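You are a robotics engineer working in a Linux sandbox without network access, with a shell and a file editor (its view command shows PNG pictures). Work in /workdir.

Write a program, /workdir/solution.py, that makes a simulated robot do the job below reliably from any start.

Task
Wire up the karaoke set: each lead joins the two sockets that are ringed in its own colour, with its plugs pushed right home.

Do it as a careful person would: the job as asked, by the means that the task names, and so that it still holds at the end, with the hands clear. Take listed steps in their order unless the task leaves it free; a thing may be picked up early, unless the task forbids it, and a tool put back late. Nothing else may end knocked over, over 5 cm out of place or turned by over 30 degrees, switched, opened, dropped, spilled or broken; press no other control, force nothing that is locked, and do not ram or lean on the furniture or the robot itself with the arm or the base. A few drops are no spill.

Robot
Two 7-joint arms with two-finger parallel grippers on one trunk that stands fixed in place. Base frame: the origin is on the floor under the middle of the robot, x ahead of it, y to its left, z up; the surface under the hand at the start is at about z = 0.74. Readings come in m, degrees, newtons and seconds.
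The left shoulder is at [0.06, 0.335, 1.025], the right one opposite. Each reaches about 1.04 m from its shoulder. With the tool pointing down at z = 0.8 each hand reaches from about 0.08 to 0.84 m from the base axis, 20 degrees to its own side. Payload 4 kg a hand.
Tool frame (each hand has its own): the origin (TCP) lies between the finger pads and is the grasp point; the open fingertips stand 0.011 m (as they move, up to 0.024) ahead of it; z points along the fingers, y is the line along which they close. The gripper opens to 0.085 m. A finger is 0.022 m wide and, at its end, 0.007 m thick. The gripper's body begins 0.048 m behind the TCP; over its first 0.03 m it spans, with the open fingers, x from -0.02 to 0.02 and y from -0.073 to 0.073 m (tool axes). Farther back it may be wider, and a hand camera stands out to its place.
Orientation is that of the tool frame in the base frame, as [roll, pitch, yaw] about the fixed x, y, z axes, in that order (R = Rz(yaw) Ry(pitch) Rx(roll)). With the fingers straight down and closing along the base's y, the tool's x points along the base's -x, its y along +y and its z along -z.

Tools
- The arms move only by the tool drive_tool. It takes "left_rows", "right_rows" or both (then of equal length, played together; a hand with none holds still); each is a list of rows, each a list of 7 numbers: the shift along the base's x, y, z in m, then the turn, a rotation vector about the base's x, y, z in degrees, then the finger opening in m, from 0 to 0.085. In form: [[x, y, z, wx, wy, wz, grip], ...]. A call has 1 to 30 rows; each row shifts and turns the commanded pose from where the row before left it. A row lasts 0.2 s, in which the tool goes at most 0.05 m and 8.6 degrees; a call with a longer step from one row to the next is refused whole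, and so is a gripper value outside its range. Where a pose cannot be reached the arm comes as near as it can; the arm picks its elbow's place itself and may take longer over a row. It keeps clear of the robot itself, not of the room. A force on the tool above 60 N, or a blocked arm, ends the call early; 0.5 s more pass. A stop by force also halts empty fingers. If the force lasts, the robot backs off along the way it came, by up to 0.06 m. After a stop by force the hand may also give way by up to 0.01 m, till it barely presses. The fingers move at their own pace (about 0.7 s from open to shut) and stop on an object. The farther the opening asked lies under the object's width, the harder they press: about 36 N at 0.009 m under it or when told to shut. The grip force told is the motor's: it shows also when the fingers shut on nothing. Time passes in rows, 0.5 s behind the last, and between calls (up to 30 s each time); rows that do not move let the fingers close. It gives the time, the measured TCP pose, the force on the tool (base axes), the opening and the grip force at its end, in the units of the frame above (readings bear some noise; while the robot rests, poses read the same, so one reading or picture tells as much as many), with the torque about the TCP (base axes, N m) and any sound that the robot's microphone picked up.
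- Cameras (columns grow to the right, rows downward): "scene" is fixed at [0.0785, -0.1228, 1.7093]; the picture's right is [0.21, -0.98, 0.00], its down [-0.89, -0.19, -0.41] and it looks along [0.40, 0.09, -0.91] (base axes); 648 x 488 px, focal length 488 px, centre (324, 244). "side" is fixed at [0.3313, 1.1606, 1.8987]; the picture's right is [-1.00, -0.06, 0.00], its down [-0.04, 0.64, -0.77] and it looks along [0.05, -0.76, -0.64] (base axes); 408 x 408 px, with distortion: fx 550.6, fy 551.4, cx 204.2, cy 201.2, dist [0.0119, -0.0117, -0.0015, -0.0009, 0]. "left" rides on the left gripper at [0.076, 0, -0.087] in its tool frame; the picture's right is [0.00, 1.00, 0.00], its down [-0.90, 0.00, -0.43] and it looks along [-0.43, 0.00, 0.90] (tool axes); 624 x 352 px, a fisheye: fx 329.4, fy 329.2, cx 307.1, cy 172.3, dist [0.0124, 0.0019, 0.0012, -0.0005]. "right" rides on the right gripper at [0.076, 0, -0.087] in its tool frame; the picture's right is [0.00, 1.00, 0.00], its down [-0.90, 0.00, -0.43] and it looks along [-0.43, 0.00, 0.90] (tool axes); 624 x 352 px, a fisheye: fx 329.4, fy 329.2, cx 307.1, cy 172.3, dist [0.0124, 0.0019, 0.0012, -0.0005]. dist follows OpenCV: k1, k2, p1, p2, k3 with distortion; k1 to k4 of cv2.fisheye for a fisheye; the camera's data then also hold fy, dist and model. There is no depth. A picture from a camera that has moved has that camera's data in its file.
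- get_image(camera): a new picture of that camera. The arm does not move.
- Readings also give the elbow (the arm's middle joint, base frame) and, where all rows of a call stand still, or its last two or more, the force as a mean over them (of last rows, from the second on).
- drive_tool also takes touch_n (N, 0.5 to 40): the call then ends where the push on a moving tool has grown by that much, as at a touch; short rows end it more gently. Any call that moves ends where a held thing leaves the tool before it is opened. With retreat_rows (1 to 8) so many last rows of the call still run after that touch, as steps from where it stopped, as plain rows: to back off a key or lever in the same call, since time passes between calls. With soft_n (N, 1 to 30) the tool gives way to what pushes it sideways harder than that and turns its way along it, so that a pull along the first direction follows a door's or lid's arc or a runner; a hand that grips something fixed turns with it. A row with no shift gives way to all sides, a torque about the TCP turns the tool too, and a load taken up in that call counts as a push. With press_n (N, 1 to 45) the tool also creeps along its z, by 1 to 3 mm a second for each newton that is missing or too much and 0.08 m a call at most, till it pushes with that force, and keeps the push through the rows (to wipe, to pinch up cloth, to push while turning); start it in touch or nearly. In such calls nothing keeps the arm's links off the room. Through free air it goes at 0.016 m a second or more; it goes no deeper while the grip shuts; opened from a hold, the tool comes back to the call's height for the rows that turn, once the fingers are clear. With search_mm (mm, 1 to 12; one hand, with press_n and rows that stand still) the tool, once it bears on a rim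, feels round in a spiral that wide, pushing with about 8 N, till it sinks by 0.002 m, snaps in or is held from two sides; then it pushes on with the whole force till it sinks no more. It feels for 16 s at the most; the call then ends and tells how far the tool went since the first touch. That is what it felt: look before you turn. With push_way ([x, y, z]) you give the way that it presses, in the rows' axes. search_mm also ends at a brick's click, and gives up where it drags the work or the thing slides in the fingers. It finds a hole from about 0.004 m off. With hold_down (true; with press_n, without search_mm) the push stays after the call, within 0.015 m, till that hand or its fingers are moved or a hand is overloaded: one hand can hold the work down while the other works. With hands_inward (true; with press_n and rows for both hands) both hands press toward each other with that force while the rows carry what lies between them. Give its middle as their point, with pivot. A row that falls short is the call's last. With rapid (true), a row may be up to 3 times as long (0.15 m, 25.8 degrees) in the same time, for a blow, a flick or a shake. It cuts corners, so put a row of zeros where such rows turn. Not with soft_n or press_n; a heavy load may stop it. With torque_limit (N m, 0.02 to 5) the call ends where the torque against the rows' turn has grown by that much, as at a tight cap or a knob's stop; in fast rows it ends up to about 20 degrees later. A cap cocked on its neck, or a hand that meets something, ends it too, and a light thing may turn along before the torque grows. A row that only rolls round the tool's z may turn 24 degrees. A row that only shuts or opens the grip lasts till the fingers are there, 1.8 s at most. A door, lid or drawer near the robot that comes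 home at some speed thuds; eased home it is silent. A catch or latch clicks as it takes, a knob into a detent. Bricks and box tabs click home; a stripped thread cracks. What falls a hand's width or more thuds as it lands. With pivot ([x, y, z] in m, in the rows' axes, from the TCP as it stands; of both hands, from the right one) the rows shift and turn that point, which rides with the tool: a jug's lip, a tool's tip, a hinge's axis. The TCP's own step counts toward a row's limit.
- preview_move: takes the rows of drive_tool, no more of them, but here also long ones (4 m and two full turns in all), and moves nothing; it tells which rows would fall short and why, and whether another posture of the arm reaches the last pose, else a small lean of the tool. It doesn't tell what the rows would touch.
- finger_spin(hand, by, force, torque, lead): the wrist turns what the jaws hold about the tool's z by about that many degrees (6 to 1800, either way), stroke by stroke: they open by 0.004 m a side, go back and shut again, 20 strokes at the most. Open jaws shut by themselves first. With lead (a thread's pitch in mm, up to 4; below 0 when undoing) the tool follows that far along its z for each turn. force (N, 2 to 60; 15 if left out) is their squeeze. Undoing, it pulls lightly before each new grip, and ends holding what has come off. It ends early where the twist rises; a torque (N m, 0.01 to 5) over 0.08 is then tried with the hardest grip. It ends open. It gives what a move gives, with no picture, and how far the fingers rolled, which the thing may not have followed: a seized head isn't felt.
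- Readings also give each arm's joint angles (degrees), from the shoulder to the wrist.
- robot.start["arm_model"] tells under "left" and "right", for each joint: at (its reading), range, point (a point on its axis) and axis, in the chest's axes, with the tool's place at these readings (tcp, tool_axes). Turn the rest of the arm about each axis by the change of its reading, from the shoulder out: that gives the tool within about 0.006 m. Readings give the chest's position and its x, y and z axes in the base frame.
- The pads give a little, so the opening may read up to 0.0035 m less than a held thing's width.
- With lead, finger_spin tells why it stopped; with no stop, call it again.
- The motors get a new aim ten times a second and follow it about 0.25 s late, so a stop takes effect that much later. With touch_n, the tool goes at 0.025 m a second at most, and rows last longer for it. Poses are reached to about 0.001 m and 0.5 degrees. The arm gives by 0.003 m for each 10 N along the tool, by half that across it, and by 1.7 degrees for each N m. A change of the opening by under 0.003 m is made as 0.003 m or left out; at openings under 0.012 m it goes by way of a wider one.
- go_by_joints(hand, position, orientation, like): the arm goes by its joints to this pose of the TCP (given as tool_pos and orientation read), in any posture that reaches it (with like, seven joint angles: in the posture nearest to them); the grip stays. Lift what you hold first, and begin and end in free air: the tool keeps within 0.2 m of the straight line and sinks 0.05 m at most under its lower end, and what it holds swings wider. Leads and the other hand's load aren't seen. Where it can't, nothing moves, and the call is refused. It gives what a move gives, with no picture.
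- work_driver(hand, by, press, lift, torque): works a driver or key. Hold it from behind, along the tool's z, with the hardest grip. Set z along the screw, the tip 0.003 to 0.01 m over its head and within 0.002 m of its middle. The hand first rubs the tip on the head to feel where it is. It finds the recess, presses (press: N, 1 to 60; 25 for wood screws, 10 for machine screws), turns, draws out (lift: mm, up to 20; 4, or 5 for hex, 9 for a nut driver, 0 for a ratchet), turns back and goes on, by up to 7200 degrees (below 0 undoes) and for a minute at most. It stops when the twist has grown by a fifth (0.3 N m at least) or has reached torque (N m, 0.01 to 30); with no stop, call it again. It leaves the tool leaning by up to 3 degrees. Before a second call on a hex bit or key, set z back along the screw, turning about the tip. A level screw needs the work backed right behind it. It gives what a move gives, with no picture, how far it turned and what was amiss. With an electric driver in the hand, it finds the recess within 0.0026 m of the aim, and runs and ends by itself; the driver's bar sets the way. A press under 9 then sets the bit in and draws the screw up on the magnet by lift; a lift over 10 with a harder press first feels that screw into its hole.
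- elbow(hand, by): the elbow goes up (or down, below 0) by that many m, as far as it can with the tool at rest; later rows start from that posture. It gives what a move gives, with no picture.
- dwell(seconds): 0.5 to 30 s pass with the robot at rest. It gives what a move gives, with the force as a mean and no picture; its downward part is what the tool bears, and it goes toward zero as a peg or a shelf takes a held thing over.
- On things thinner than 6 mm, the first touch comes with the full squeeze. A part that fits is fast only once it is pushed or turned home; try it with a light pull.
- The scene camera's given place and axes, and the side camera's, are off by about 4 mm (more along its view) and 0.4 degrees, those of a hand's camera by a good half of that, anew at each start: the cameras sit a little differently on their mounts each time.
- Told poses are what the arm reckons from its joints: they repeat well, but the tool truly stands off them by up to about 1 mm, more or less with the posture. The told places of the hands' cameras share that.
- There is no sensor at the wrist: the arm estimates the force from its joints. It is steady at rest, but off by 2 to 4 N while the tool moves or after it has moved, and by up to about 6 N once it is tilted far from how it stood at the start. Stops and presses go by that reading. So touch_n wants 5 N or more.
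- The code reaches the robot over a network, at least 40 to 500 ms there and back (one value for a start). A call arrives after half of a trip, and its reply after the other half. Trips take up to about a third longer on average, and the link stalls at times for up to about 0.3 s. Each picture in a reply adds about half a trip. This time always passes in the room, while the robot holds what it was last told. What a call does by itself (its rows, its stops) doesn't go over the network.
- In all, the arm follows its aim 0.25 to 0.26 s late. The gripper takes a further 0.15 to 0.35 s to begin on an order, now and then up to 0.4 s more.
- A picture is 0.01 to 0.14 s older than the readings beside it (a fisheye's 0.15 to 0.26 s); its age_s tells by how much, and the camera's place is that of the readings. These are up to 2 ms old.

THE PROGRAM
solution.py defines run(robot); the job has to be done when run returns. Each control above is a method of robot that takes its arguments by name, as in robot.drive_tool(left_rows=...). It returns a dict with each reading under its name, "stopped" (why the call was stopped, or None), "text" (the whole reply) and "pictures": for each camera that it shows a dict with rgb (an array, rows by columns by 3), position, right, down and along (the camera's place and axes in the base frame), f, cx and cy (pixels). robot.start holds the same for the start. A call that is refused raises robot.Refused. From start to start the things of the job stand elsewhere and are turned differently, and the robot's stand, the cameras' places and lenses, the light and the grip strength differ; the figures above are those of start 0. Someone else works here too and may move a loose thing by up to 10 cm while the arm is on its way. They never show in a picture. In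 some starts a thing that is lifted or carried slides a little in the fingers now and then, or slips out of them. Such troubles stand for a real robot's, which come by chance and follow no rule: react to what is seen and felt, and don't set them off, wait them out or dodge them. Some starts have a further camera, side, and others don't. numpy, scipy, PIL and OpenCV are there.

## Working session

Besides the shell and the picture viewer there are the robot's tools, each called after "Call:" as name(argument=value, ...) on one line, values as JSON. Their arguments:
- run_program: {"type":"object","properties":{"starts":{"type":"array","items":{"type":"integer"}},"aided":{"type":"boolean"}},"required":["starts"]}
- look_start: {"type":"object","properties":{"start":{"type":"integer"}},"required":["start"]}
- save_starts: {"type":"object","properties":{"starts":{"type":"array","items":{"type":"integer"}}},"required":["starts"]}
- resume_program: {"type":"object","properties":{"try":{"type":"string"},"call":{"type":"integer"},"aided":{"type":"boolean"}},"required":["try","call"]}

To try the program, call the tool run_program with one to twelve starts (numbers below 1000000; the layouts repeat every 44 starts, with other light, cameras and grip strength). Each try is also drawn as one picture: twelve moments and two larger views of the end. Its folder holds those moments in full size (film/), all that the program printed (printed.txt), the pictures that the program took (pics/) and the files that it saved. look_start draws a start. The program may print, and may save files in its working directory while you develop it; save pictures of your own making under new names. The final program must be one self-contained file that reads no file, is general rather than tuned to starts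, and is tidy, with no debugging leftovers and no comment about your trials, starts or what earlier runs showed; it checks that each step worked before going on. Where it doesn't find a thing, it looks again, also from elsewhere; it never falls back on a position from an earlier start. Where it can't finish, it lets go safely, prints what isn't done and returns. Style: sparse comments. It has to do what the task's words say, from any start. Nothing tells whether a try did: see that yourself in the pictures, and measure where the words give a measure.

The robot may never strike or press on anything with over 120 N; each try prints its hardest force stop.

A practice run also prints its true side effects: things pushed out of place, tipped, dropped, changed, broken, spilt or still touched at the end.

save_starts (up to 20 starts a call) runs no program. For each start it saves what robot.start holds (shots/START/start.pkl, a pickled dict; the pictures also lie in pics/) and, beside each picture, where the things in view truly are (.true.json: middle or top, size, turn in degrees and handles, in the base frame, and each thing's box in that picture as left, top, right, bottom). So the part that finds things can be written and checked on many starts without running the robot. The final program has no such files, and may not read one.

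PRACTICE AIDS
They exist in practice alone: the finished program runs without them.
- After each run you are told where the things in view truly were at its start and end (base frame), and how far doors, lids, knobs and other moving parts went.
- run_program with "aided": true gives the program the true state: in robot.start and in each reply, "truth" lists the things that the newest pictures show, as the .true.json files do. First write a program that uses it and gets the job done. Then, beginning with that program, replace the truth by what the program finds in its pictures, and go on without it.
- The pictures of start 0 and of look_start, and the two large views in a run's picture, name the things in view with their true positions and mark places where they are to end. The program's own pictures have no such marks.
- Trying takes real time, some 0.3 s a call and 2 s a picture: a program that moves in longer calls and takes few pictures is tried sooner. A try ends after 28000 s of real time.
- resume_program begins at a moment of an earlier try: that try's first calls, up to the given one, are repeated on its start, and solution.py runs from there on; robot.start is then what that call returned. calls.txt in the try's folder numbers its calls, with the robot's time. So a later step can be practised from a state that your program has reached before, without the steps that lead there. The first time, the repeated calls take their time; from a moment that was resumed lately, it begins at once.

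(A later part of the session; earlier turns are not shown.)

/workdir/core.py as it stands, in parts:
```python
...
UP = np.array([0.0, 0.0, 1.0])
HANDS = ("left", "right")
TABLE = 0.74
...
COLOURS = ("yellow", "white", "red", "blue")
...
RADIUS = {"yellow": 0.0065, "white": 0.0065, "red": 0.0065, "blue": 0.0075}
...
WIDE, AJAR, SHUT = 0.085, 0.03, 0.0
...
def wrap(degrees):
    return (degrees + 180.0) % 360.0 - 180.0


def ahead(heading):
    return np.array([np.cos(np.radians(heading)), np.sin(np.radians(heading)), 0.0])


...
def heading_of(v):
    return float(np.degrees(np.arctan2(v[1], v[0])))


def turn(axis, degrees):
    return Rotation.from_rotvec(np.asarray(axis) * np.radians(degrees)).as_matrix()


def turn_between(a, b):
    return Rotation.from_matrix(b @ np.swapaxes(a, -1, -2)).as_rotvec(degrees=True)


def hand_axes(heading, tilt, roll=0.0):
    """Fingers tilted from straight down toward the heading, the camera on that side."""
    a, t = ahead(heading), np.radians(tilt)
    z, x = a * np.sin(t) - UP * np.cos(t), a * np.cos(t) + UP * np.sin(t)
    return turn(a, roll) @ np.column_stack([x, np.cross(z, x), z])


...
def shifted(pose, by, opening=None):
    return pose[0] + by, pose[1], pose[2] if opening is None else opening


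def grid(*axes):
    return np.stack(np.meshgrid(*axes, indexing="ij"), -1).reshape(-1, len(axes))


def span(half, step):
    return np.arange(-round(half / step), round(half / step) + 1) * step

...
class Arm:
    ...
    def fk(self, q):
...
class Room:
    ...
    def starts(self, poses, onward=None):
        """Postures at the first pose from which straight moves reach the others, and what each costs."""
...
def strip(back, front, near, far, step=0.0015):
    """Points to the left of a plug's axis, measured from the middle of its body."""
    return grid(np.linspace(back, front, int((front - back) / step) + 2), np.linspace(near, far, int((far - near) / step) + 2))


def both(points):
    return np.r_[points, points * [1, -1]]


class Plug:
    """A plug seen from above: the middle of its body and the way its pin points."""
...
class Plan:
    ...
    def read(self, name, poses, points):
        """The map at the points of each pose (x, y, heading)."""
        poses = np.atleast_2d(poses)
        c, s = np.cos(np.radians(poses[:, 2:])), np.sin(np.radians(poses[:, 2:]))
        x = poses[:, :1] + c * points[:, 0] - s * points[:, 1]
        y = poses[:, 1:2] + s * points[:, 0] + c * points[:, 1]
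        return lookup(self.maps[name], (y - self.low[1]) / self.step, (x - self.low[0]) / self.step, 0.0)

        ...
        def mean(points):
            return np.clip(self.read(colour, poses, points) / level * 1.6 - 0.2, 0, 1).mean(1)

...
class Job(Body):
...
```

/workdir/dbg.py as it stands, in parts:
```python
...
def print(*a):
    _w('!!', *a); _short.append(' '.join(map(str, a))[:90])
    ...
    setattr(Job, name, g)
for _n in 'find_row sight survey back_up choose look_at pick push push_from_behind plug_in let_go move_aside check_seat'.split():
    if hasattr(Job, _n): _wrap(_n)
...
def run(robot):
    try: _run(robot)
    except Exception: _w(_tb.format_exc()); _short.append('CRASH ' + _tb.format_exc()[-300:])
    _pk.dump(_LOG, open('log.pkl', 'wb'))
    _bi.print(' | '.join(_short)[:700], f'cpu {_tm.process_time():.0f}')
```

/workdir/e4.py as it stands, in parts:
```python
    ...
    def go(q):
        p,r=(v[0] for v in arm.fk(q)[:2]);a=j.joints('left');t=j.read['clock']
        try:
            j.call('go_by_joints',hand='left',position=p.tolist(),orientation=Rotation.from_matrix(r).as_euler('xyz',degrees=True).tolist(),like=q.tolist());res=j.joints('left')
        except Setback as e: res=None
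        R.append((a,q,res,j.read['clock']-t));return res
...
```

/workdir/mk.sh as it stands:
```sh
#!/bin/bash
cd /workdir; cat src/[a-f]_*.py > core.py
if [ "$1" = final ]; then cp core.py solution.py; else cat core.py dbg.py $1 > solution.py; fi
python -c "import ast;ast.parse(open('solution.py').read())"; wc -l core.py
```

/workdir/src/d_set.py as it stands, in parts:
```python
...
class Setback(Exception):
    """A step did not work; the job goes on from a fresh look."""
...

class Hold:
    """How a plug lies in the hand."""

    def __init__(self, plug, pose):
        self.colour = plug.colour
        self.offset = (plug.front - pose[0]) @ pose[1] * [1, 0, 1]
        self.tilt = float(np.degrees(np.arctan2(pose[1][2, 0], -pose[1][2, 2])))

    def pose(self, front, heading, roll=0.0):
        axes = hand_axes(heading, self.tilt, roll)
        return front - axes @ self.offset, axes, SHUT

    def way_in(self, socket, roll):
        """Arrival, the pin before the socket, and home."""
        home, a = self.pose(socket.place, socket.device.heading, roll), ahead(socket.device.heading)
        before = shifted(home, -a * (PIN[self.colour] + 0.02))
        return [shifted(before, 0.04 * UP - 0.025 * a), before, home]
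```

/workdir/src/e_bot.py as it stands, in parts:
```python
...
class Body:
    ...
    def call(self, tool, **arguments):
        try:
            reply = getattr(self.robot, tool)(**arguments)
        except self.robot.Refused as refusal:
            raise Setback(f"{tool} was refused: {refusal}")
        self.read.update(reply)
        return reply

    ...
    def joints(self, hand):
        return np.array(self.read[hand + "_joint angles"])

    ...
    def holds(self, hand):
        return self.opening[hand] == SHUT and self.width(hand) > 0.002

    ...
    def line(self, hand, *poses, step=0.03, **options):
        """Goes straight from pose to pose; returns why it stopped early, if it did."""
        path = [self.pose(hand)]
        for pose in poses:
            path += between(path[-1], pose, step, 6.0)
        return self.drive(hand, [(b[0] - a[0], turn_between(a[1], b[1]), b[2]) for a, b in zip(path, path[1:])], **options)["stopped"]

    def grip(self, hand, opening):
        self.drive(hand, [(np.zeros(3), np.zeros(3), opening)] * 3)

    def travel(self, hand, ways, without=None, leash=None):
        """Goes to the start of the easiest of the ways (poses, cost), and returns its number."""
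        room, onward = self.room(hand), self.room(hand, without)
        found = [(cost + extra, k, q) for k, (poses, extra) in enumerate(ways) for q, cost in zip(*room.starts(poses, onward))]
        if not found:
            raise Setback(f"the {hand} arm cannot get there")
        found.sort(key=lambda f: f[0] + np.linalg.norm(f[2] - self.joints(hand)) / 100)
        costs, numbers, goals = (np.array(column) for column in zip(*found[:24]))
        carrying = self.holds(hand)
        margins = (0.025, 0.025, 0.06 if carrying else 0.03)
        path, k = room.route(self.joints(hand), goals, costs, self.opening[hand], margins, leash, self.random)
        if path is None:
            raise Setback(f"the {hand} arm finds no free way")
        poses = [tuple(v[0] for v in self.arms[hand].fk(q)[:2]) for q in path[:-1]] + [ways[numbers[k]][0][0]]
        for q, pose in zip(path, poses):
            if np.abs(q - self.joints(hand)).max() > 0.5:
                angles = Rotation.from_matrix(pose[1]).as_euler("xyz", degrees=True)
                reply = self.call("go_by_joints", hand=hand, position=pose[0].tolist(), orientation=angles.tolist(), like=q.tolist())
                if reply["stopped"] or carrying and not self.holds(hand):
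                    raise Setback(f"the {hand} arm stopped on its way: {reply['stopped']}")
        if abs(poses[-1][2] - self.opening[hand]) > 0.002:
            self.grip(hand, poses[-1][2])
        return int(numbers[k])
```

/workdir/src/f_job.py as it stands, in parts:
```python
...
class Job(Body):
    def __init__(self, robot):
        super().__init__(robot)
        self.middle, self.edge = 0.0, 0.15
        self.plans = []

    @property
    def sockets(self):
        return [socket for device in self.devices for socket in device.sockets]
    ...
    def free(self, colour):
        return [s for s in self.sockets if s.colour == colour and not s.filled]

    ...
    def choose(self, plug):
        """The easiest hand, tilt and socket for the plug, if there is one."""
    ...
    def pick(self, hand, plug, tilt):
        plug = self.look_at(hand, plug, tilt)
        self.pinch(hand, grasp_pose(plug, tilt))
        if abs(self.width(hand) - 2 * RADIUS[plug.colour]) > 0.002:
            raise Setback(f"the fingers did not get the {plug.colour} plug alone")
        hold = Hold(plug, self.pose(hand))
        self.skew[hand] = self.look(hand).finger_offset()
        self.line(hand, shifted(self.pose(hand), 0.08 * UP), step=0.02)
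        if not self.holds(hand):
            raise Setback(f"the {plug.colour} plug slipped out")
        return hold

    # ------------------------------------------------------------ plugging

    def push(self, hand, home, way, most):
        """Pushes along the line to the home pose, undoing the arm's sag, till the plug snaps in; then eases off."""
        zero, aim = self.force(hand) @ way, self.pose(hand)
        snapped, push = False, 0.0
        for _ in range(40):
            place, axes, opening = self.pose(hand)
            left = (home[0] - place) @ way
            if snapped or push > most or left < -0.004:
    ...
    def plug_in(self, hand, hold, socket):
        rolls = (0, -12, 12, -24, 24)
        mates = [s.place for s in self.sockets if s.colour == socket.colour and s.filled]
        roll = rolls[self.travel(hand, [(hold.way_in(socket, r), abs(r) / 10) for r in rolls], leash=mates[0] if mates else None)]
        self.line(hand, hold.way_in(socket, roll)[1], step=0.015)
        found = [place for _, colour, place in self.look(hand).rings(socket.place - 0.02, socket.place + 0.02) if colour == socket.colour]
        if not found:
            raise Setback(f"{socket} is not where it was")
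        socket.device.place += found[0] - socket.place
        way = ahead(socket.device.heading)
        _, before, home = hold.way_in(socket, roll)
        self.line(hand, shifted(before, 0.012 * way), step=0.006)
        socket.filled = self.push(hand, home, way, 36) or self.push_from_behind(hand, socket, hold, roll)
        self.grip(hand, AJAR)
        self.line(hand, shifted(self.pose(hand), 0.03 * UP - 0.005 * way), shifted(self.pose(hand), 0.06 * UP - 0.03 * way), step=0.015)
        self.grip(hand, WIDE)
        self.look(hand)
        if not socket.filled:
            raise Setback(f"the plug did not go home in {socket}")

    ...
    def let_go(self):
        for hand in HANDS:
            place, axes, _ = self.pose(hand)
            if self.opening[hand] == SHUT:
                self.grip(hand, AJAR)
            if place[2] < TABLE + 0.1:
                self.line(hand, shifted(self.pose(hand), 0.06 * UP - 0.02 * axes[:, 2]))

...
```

```bash
cd /workdir; grep -n -m3 -E 'left the tool|thud' runs/015_start0/log.txt | cut -c1-250; cat > st.py <<'E'
from core import *
import pickle,types
j=Job(types.SimpleNamespace(start=pickle.load(open('shots/0/start.pkl','rb'))));arm=j.arms['left']
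R=pickle.load(open('runs/015_start0/go.pkl','rb'))
print(''.join('x' if r[2] is None else '.' for r in R))
last=max(k for k,r in enumerate(R) if r[2] is None)
F=[];Y=[]
for a,b,res,t in R[:last+1]:
    s=np.linspace(0,1,30)[:,None];q=a+s*(b-a);p,r=arm.fk(q)[:2]
    up=r[:,2,:];ang=lambda u,v:np.degrees(np.arccos(np.clip((u*v).sum(-1),-1,1)))
    w=turn_between(r[0],r[-1]);sl=np.array([turn(w,k)@r[0] for k in s[:,0]]);zt=ang(r[:,:,2],-UP)
    F.append(dict(fs=ang(up,up[0]).max(),ends=ang(up[0],up[-1]),exc=ang(up,up[0]).max()-ang(up[0],up[-1]),slerp=np.linalg.norm(turn_between(sl,r),axis=1).max(),ztmax=zt.max(),ztexc=zt.max()-max(zt[0],zt[-1]),ztmin=zt.min(),turn=np.linalg.norm(w),
      dev=np.linalg.norm(p-(p[0]+s*(p[-1]-p[0])),axis=1).max()*1000,sink=(min(p[0,2],p[-1,2])-p[:,2].min())*1000,dq=np.abs(b-a).max(),zlow=p[:,2].min()*1000,zend=p[-1,2]*1000,**{f'b{i+1}':b[i] for i in range(7)},**{f'd{i+1}':abs(b-a)[i] for i in range(7)}));Y.append(res is None)
Y=np.array(Y);print(len(Y),Y.sum())
out=[]
for k in F[0]:
    v=np.array([f[k] for f in F]);e=min((min(((v>t)!=Y).sum(),((v<t)!=Y).sum()),t) for t in v);out.append((e[0],k,round(float(e[1]),1),np.percentile(v[Y],[0,50,100]).round().tolist(),np.percentile(v[~Y],[0,50,100]).round().tolist()))
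for o in sorted(out)[:9]:print(o)
E
python st.py
```

```text
116:116  l go t 704.6 [0.3757, 0.1836, 0.8814] [180.0, -46.4, -71.8] F [-0.3, -1.6, -0.3] g 0.0 28.8 ([-59, 46, -64, 140, -44, 8, 123], 101.1) stopped (left hand): the held thing left the tool; the commanded pose is now the measured one ['stopped (le
x.x..xx.x.xxx.......xx.x........x.......x..x...x...xxxx..xxxxxxxxx.x.xx...xx.xxxxx.x...x..........x.......xxxx.x....x.xxx..x.xx....x....xx..xx..x.xx..x..xx..x.x..x...x......x......xxx.xx...x..............................
190 75
(np.int64(40), 'd6', 41.4, [3.0, 50.0, 119.0], [0.0, 17.0, 108.0])
(np.int64(41), 'dev', 43.2, [14.0, 75.0, 149.0], [2.0, 25.0, 150.0])
(np.int64(46), 'ztexc', 0.9, [0.0, 1.0, 20.0], [0.0, 0.0, 8.0])
(np.int64(47), 'slerp', 8.2, [1.0, 14.0, 177.0], [0.0, 5.0, 176.0])
(np.int64(50), 'dq', 76.4, [40.0, 108.0, 316.0], [6.0, 61.0, 296.0])
(np.int64(55), 'd5', 80.2, [1.0, 68.0, 216.0], [1.0, 32.0, 138.0])
(np.int64(59), 'exc', 3.7, [0.0, 4.0, 58.0], [0.0, 0.0, 36.0])
(np.int64(60), 'd7', 83.2, [3.0, 81.0, 316.0], [0.0, 40.0, 296.0])
(np.int64(60), 'fs', 20.1, [3.0, 17.0, 71.0], [2.0, 13.0, 47.0])
```

```bash
cd /workdir; python - <<'E'
s=open('src/e_bot.py').read()
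a=s.index('        poses = [tuple(v[0]');b=s.index('        return int(numbers[k])')
s=s[:a]+'''        for q in path[:-1]:
            self.hop(hand, q)
        arrival = ways[numbers[k]][0][0]
        self.hop(hand, path[-1], arrival)
        if abs(arrival[2] - self.opening[hand]) > 0.002:
            self.grip(hand, arrival[2])
'''+s[b:]
s=s.replace('''    def travel(''','''    def hop(self, hand, q, pose=None):
        """Goes straight by the joints; in halves where the robot refuses the whole swing."""
        start, carrying = self.joints(hand), self.holds(hand)
        place, axes = pose[:2] if pose else (v[0] for v in self.arms[hand].fk(q)[:2])
        angles = Rotation.from_matrix(axes).as_euler("xyz", degrees=True)
        try:
            stopped = self.call("go_by_joints", hand=hand, position=place.tolist(), orientation=angles.tolist(), like=q.tolist())["stopped"]
        except Setback:
            if np.abs(q - start).max() < 15:
                raise
            self.hop(hand, (start + q) / 2)
            return self.hop(hand, q, pose)
        if stopped or carrying and not self.holds(hand):
            raise Setback(f"the {hand} arm stopped on its way: {stopped}")

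    def travel(''')
open('src/e_bot.py','w').write(s)

s=open('src/d_set.py').read()
a=s.index('class Hold:');b=s.index('    def way_in(')
s=s[:a]+'''class Hold:
    """How a plug lies in the hand."""

    def __init__(self, plug, pose):
        self.colour = plug.colour
        self.offset = (plug.front - pose[0]) @ pose[1] * [1, 0, 1]
        self.tilt = float(np.degrees(np.arctan2(pose[1][2, 0], -pose[1][2, 2])))
        self.flip = 0.0 if pose[1][:, 0] @ ahead(plug.heading) > 0 else 180.0

    def pose(self, front, heading, roll=0.0):
        axes = hand_axes(heading + self.flip, self.tilt, roll)
        return front - axes @ self.offset, axes, SHUT

'''+s[b:]
open('src/d_set.py','w').write(s)

s=open('src/f_job.py').read()
s=s.replace("        self.plans = []\n\n","        self.plans = []\n        self.held = dict.fromkeys(HANDS)\n\n",1)
s=s.replace('''        hold = Hold(plug, self.pose(hand))
''','''        hold = self.held[hand] = Hold(plug, self.pose(hand))
''')
s=s.replace('''    # ------------------------------------------------------------ plugging
''','''    def mate(self, colour):
        """Where the lead's other end is plugged in, if it is."""
        return next((s.place for s in self.sockets if s.colour == colour and s.filled), None)

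    def set_down(self, hand, away=0.0):
        """Lays the held plug on a free spot where it can be taken well."""
        hold, (place, axes, _) = self.held[hand], self.pose(hand)
        front, heading = place + axes @ hold.offset, heading_of(axes[:, 0]) + hold.flip
        mate, goal = self.mate(hold.colour), np.mean([s.place for s in self.free(hold.colour)], 0)
        spots = grid(np.arange(self.face - 0.1, self.edge + 0.06, -0.02), np.arange(self.wall + 0.1, self.middle + 0.25, 0.02), span(90, 30))
        zone = both(strip(-0.05, 0.02, 0.0, 0.03, 0.004))
        shown = [plan.read("shown", spots, zone).mean(1) for plan in self.plans]
        crowd = np.max([sum(plan.read(c, spots, zone).mean(1) * (0.3 if c == hold.colour else 1) for c in COLOURS) for plan in self.plans], 0)
        far = np.linalg.norm(spots[:, :2] - front[:2], axis=1)
        cost = 60 * crowd + 3 * (1 - np.max(shown, 0)) + 8 * far + 50 * np.maximum(away - far, 0) + 3 * np.linalg.norm(spots[:, :2] - goal[:2], axis=1)
        cost += np.abs(wrap(spots[:, 2] - heading)) / 120 + np.abs(spots[:, 2] + (50 if hand == "left" else -50)) / 150
        if mate is not None:
            cost += 100 * np.maximum(np.linalg.norm(spots[:, :2] - mate[:2], axis=1) - 0.28, 0)
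        room, ways = self.room(hand), []
        for k in np.argsort(cost)[:60]:
            plug = Plug(hold.colour, np.r_[spots[k, :2], TABLE + RADIUS[hold.colour]], spots[k, 2], 1.0)
            pose = hold.pose(plug.front, plug.heading)
            poses = [shifted(pose, 0.06 * UP), pose, shifted(pose, 0.07 * UP, AJAR)]
            if len(ways) < 3 and len(room.starts(poses)[0]) and self.choose(plug):
                ways.append((poses, cost[k]))
        _, down, up = ways[self.travel(hand, ways, leash=mate)][0]
        self.line(hand, shifted(down, 0.012 * UP))
        self.line(hand, shifted(down, 0.001 * UP), step=0.005, touch_n=8)
        self.grip(hand, AJAR)
        self.line(hand, up)

    # ------------------------------------------------------------ plugging
''')
s=s.replace('''        mates = [s.place for s in self.sockets if s.colour == socket.colour and s.filled]
''','').replace("leash=mates[0] if mates else None","leash=self.mate(socket.colour)")
s=s.replace('''            place, axes, _ = self.pose(hand)
            if self.opening[hand] == SHUT:
                self.grip(hand, AJAR)
''','''            if self.holds(hand) and self.pose(hand)[0][2] > TABLE + 0.04:
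                try:
                    self.line(hand, shifted(self.pose(hand), max(0, TABLE + 0.1 - self.pose(hand)[0][2]) * UP))
                    self.set_down(hand)
                except Setback as setback:
                    print(setback)
            place, axes, _ = self.pose(hand)
            if self.opening[hand] == SHUT:
                self.grip(hand, AJAR)
''')
open('src/f_job.py','w').write(s)
s=open('dbg.py').read()
s=s.replace("move_aside","move_aside set_down")
s=s.replace("    _bi.print(' | '","    _bi.print(' | '")
open('dbg.py','w').write(s)
E
./mk.sh
cat > lg.sh <<'E'
#!/bin/bash
# brief log
grep -E '^(!!|- (survey|choose|push|find_row|back_up|sight|look_at|set_down|move_aside|check_seat)|Traceback|  File|\w*Error)|stopped|thud' runs/$1/log.txt | cut -c1-${2:-170}
E
chmod +x lg.sh
```

```text
1033 core.py
```

Call:
run_program(starts=[0,1], aided=true)

```text
start 0: the program ran to its end; ended at 424 s after 221 calls; force stops 0; side effects: none; picture: runs/016_start0/film.png
truly, at the start (base frame, m): yellow lead middle [0.471, 0.194, 0.743]; yellow plug middle [0.439, 0.057, 0.746], turned -2.0 degrees; yellow plug middle [0.494, 0.055, 0.746], turned -2.0 degrees; white lead middle [0.395, 0.034, 0.743]; white plug middle [0.367, -0.1, 0.746], turned -7.0 degrees; white plug middle [0.422, -0.107, 0.746], turned -7.0 degrees; red lead middle [0.442, -0.349, 0.743]; red plug middle [0.363, -0.234, 0.746], turned 23.0 degrees; red plug middle [0.413, -0.212, 0.746], turned 23.0 degrees; blue lead middle [0.56, -0.408, 0.743]; blue plug middle [0.515, -0.264, 0.747], turned 7.0 degrees; blue plug middle [0.57, -0.258, 0.747], turned 7.0 degrees; powered speaker middle [0.685, -0.245, 0.865], turned -90.0 degrees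; small screen middle [0.685, 0.14, 0.853], turned -90.0 degrees; desk microphone middle [0.685, -0.388, 0.876], turned -90.0 degrees; disc player middle [0.685, -0.05, 0.777], turned -90.0 degrees
truly, at the end (base frame, m): yellow lead middle [0.462, 0.064, 0.759]; yellow plug middle [0.597, 0.004, 0.782], turned 90.0 degrees; yellow plug middle [0.597, 0.109, 0.782], turned 90.0 degrees; white lead middle [0.465, -0.126, 0.757]; white plug middle [0.596, -0.195, 0.781], turned 90.0 degrees; white plug middle [0.597, -0.051, 0.782], turned 90.0 degrees; red lead middle [0.464, -0.182, 0.759]; red plug middle [0.597, -0.105, 0.781], turned -91.0 degrees; red plug middle [0.597, -0.247, 0.782], turned -90.0 degrees; blue lead middle [0.56, -0.408, 0.743]; blue plug middle [0.515, -0.264, 0.747], turned 7.0 degrees; blue plug middle [0.57, -0.258, 0.747], turned 7.0 degrees; powered speaker middle [0.686, -0.247, 0.865], turned -90.0 degrees; small screen middle [0.686, 0.14, 0.853], turned -90.0 degrees; desk microphone middle [0.685, -0.388, 0.876], turned -90.0 degrees
no plug can be taken | no plug can be taken | no plug can be taken | no plug can be taken | Not done: the blue socket of the speaker is still empty. | Not done: the blue socket of the microphone is still empty. cpu 27

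start 1: the program ran to its end; ended at 355 s after 184 calls; force stops 0; side effects: none; picture: runs/016_start1/film.png
truly, at the start (base frame, m): yellow lead middle [0.405, 0.154, 0.747]; yellow plug middle [0.455, 0.024, 0.746], turned 33.0 degrees; yellow plug middle [0.501, 0.054, 0.746], turned 33.0 degrees; white lead middle [0.387, 0.244, 0.743]; white plug middle [0.336, 0.113, 0.746], turned -10.0 degrees; white plug middle [0.39, 0.104, 0.746], turned -10.0 degrees; red lead middle [0.328, -0.213, 0.743]; red plug middle [0.281, -0.081, 0.746], turned 8.0 degrees; red plug middle [0.336, -0.073, 0.746], turned 8.0 degrees; blue lead middle [0.484, -0.273, 0.743]; blue plug middle [0.406, -0.144, 0.747], turned 21.0 degrees; blue plug middle [0.457, -0.124, 0.747], turned 21.0 degrees; small screen middle [0.617, 0.202, 0.853], turned -87.0 degrees; powered speaker middle [0.635, -0.195, 0.865], turned -90.0 degrees; disc player middle [0.635, 0.0, 0.777], turned -90.0 degrees; desk microphone middle [0.635, -0.338, 0.876], turned -90.0 degrees
truly, at the end (base frame, m): yellow lead middle [0.429, 0.062, 0.757]; yellow plug middle [0.546, 0.054, 0.781], turned 89.0 degrees; yellow plug middle [0.547, 0.171, 0.782], turned 91.0 degrees; white lead middle [0.455, -0.017, 0.764]; white plug middle [0.546, -0.144, 0.781], turned 91.0 degrees; white plug middle [0.547, -0.001, 0.782], turned 90.0 degrees; red lead middle [0.325, -0.049, 0.716]; red plug middle [0.232, -0.038, 0.53], turned 8.0 degrees; red plug middle [0.547, -0.056, 0.781], turned -90.0 degrees; blue lead middle [0.484, -0.273, 0.743]; blue plug middle [0.406, -0.144, 0.748], turned 21.0 degrees; blue plug middle [0.457, -0.124, 0.747], turned 21.0 degrees; powered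 speaker middle [0.636, -0.196, 0.865], turned -90.0 degrees
no plug can be taken | no plug can be taken | no plug can be taken | no plug can be taken | Not done: the red socket of the speaker is still empty. | Not done: the blue socket of the speaker is still empty. | Not done: the blue socket of the microphone is still empty. cpu 27
```

```bash
cd /workdir; ./lg.sh 016_start1 200 | head -48
```

```text
- find_row None [] cpu 2.9 ('[<screen [0.5444, 0.2014] h3.4> <player [0.5625, 0.0025] h0.2> <speaker [0.5611, -0.1958] h0.1> <microphone [0.5613, -0.3384] h1.2>]', 'wall', np.float64(-0.488), 'edge', 
- sight 1 [<screen [0.5459, 0.199] h3.6>] cpu 0.0  
12 back_up l dr t 56.3 [0.5468, 0.2036, 0.7734] [-179.5, -39.5, -0.2] F [-3.9, -1.2, 0.5] g 0.0851 0.1  stopped in row 6 (left hand): the force on the tool changed by as much as was asked; the command
- sight 1 [<screen [0.564, 0.2034] h0.3>] cpu 0.0  
- back_up None [<screen [0.564, 0.2034] h0.0>] cpu 0.3  
- sight 1 [<microphone [0.5609, -0.3395] h0.3>] cpu 0.0  
- back_up None [<microphone [0.5609, -0.3395] h0.0>] cpu 0.1  
- survey [<yellow [0.4655, 0.0138] h-57 s0.79> <yellow [0.5122, 0.0443] h-56 s0.75> <white [0.3338, 0.1021] h-101 s0.87> <white [0.3884, 0.0925] h-101 s0.68> <red [0.3338, -0.059] h99 s0.80> <blue [0.
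- choose [left 35 <yellow@screen [0.564, 0.1734]>] [] cpu 0.2  
- look_at <yellow [0.5132, 0.0435] h-57 s0.98> [] cpu 0.2  
- push True [] cpu 0.0  
- survey [<yellow [0.4638, 0.016] h-56 s0.79> <white [0.3336, 0.099] h-101 s0.77> <white [0.388, 0.0907] h-101 s0.67> <red [0.3338, -0.0592] h99 s0.81> <blue [0.4555, -0.1201] h111 s0.76> <blue [0.404
- choose [left 45 <yellow@player [0.5624, 0.0575]>] [] cpu 0.1  
- look_at <yellow [0.4647, 0.0158] h-55 s0.98> [] cpu 0.2  
- push True [] cpu 0.0  
- survey [<white [0.3881, 0.0901] h-101 s0.86> <white [0.3354, 0.1015] h-100 s0.79> <red [0.3337, -0.059] h99 s0.81> <blue [0.4555, -0.1201] h111 s0.76> <blue [0.4044, -0.1396] h112 s0.71>] [] cpu 2.0
- choose None [] cpu 0.0  
- choose None [] cpu 0.2  
- choose [left 45 <white@player [0.5636, -0.0]>] [] cpu 0.2  
- look_at <white [0.3878, 0.0892] h-100 s0.93> [] cpu 0.2  
- push True [] cpu 0.0  
- survey [<white [0.2618, 0.0694] h-134 s0.78> <red [0.3338, -0.0592] h99 s0.80> <blue [0.4555, -0.1202] h111 s0.75> <blue [0.4043, -0.1395] h112 s0.70>] [] cpu 1.8  
- choose [left 52 <white@speaker [0.561, -0.1418]>] [] cpu 0.2  
- look_at <white [0.2631, 0.0701] h-133 s0.67> [] cpu 0.2  
- push True [] cpu 0.0  
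- survey [<red [0.3338, -0.059] h99 s0.81> <blue [0.4555, -0.1202] h111 s0.76> <blue [0.4044, -0.1397] h112 s0.71>] [] cpu 1.8  
- choose None [] cpu 0.0  
- choose None [] cpu 0.2  
- choose [right 45 <red@player [0.5638, -0.0556]>] [] cpu 0.2  
- look_at <red [0.3345, -0.0575] h99 s0.90> [] cpu 0.6  
- push True [] cpu 0.0  
- survey [<blue [0.4045, -0.1373] h112 s0.74> <blue [0.4558, -0.1177] h111 s0.75>] [] cpu 1.8  
- choose None [] cpu 0.0  
- choose None [] cpu 0.3  
!! no plug can be taken
- survey [<blue [0.4554, -0.1178] h112 s0.71> <blue [0.4044, -0.1377] h112 s0.69>] [] cpu 1.9  
- choose None [] cpu 0.0  
- choose None [] cpu 0.3  
!! no plug can be taken
- survey [<red [0.2478, -0.0516] h165 s0.50> <blue [0.4559, -0.1178] h111 s0.76> <blue [0.4048, -0.1378] h112 s0.72>] [] cpu 2.2  
- choose None [] cpu 0.2  
- choose None [] cpu 0.0  
- choose None [] cpu 0.2  
!! no plug can be taken
- survey [<blue [0.4562, -0.1179] h111 s0.74> <blue [0.4053, -0.1376] h111 s0.73>] [] cpu 1.8  
- choose None [] cpu 0.0  
- choose None [] cpu 0.2  
!! no plug can be taken
```

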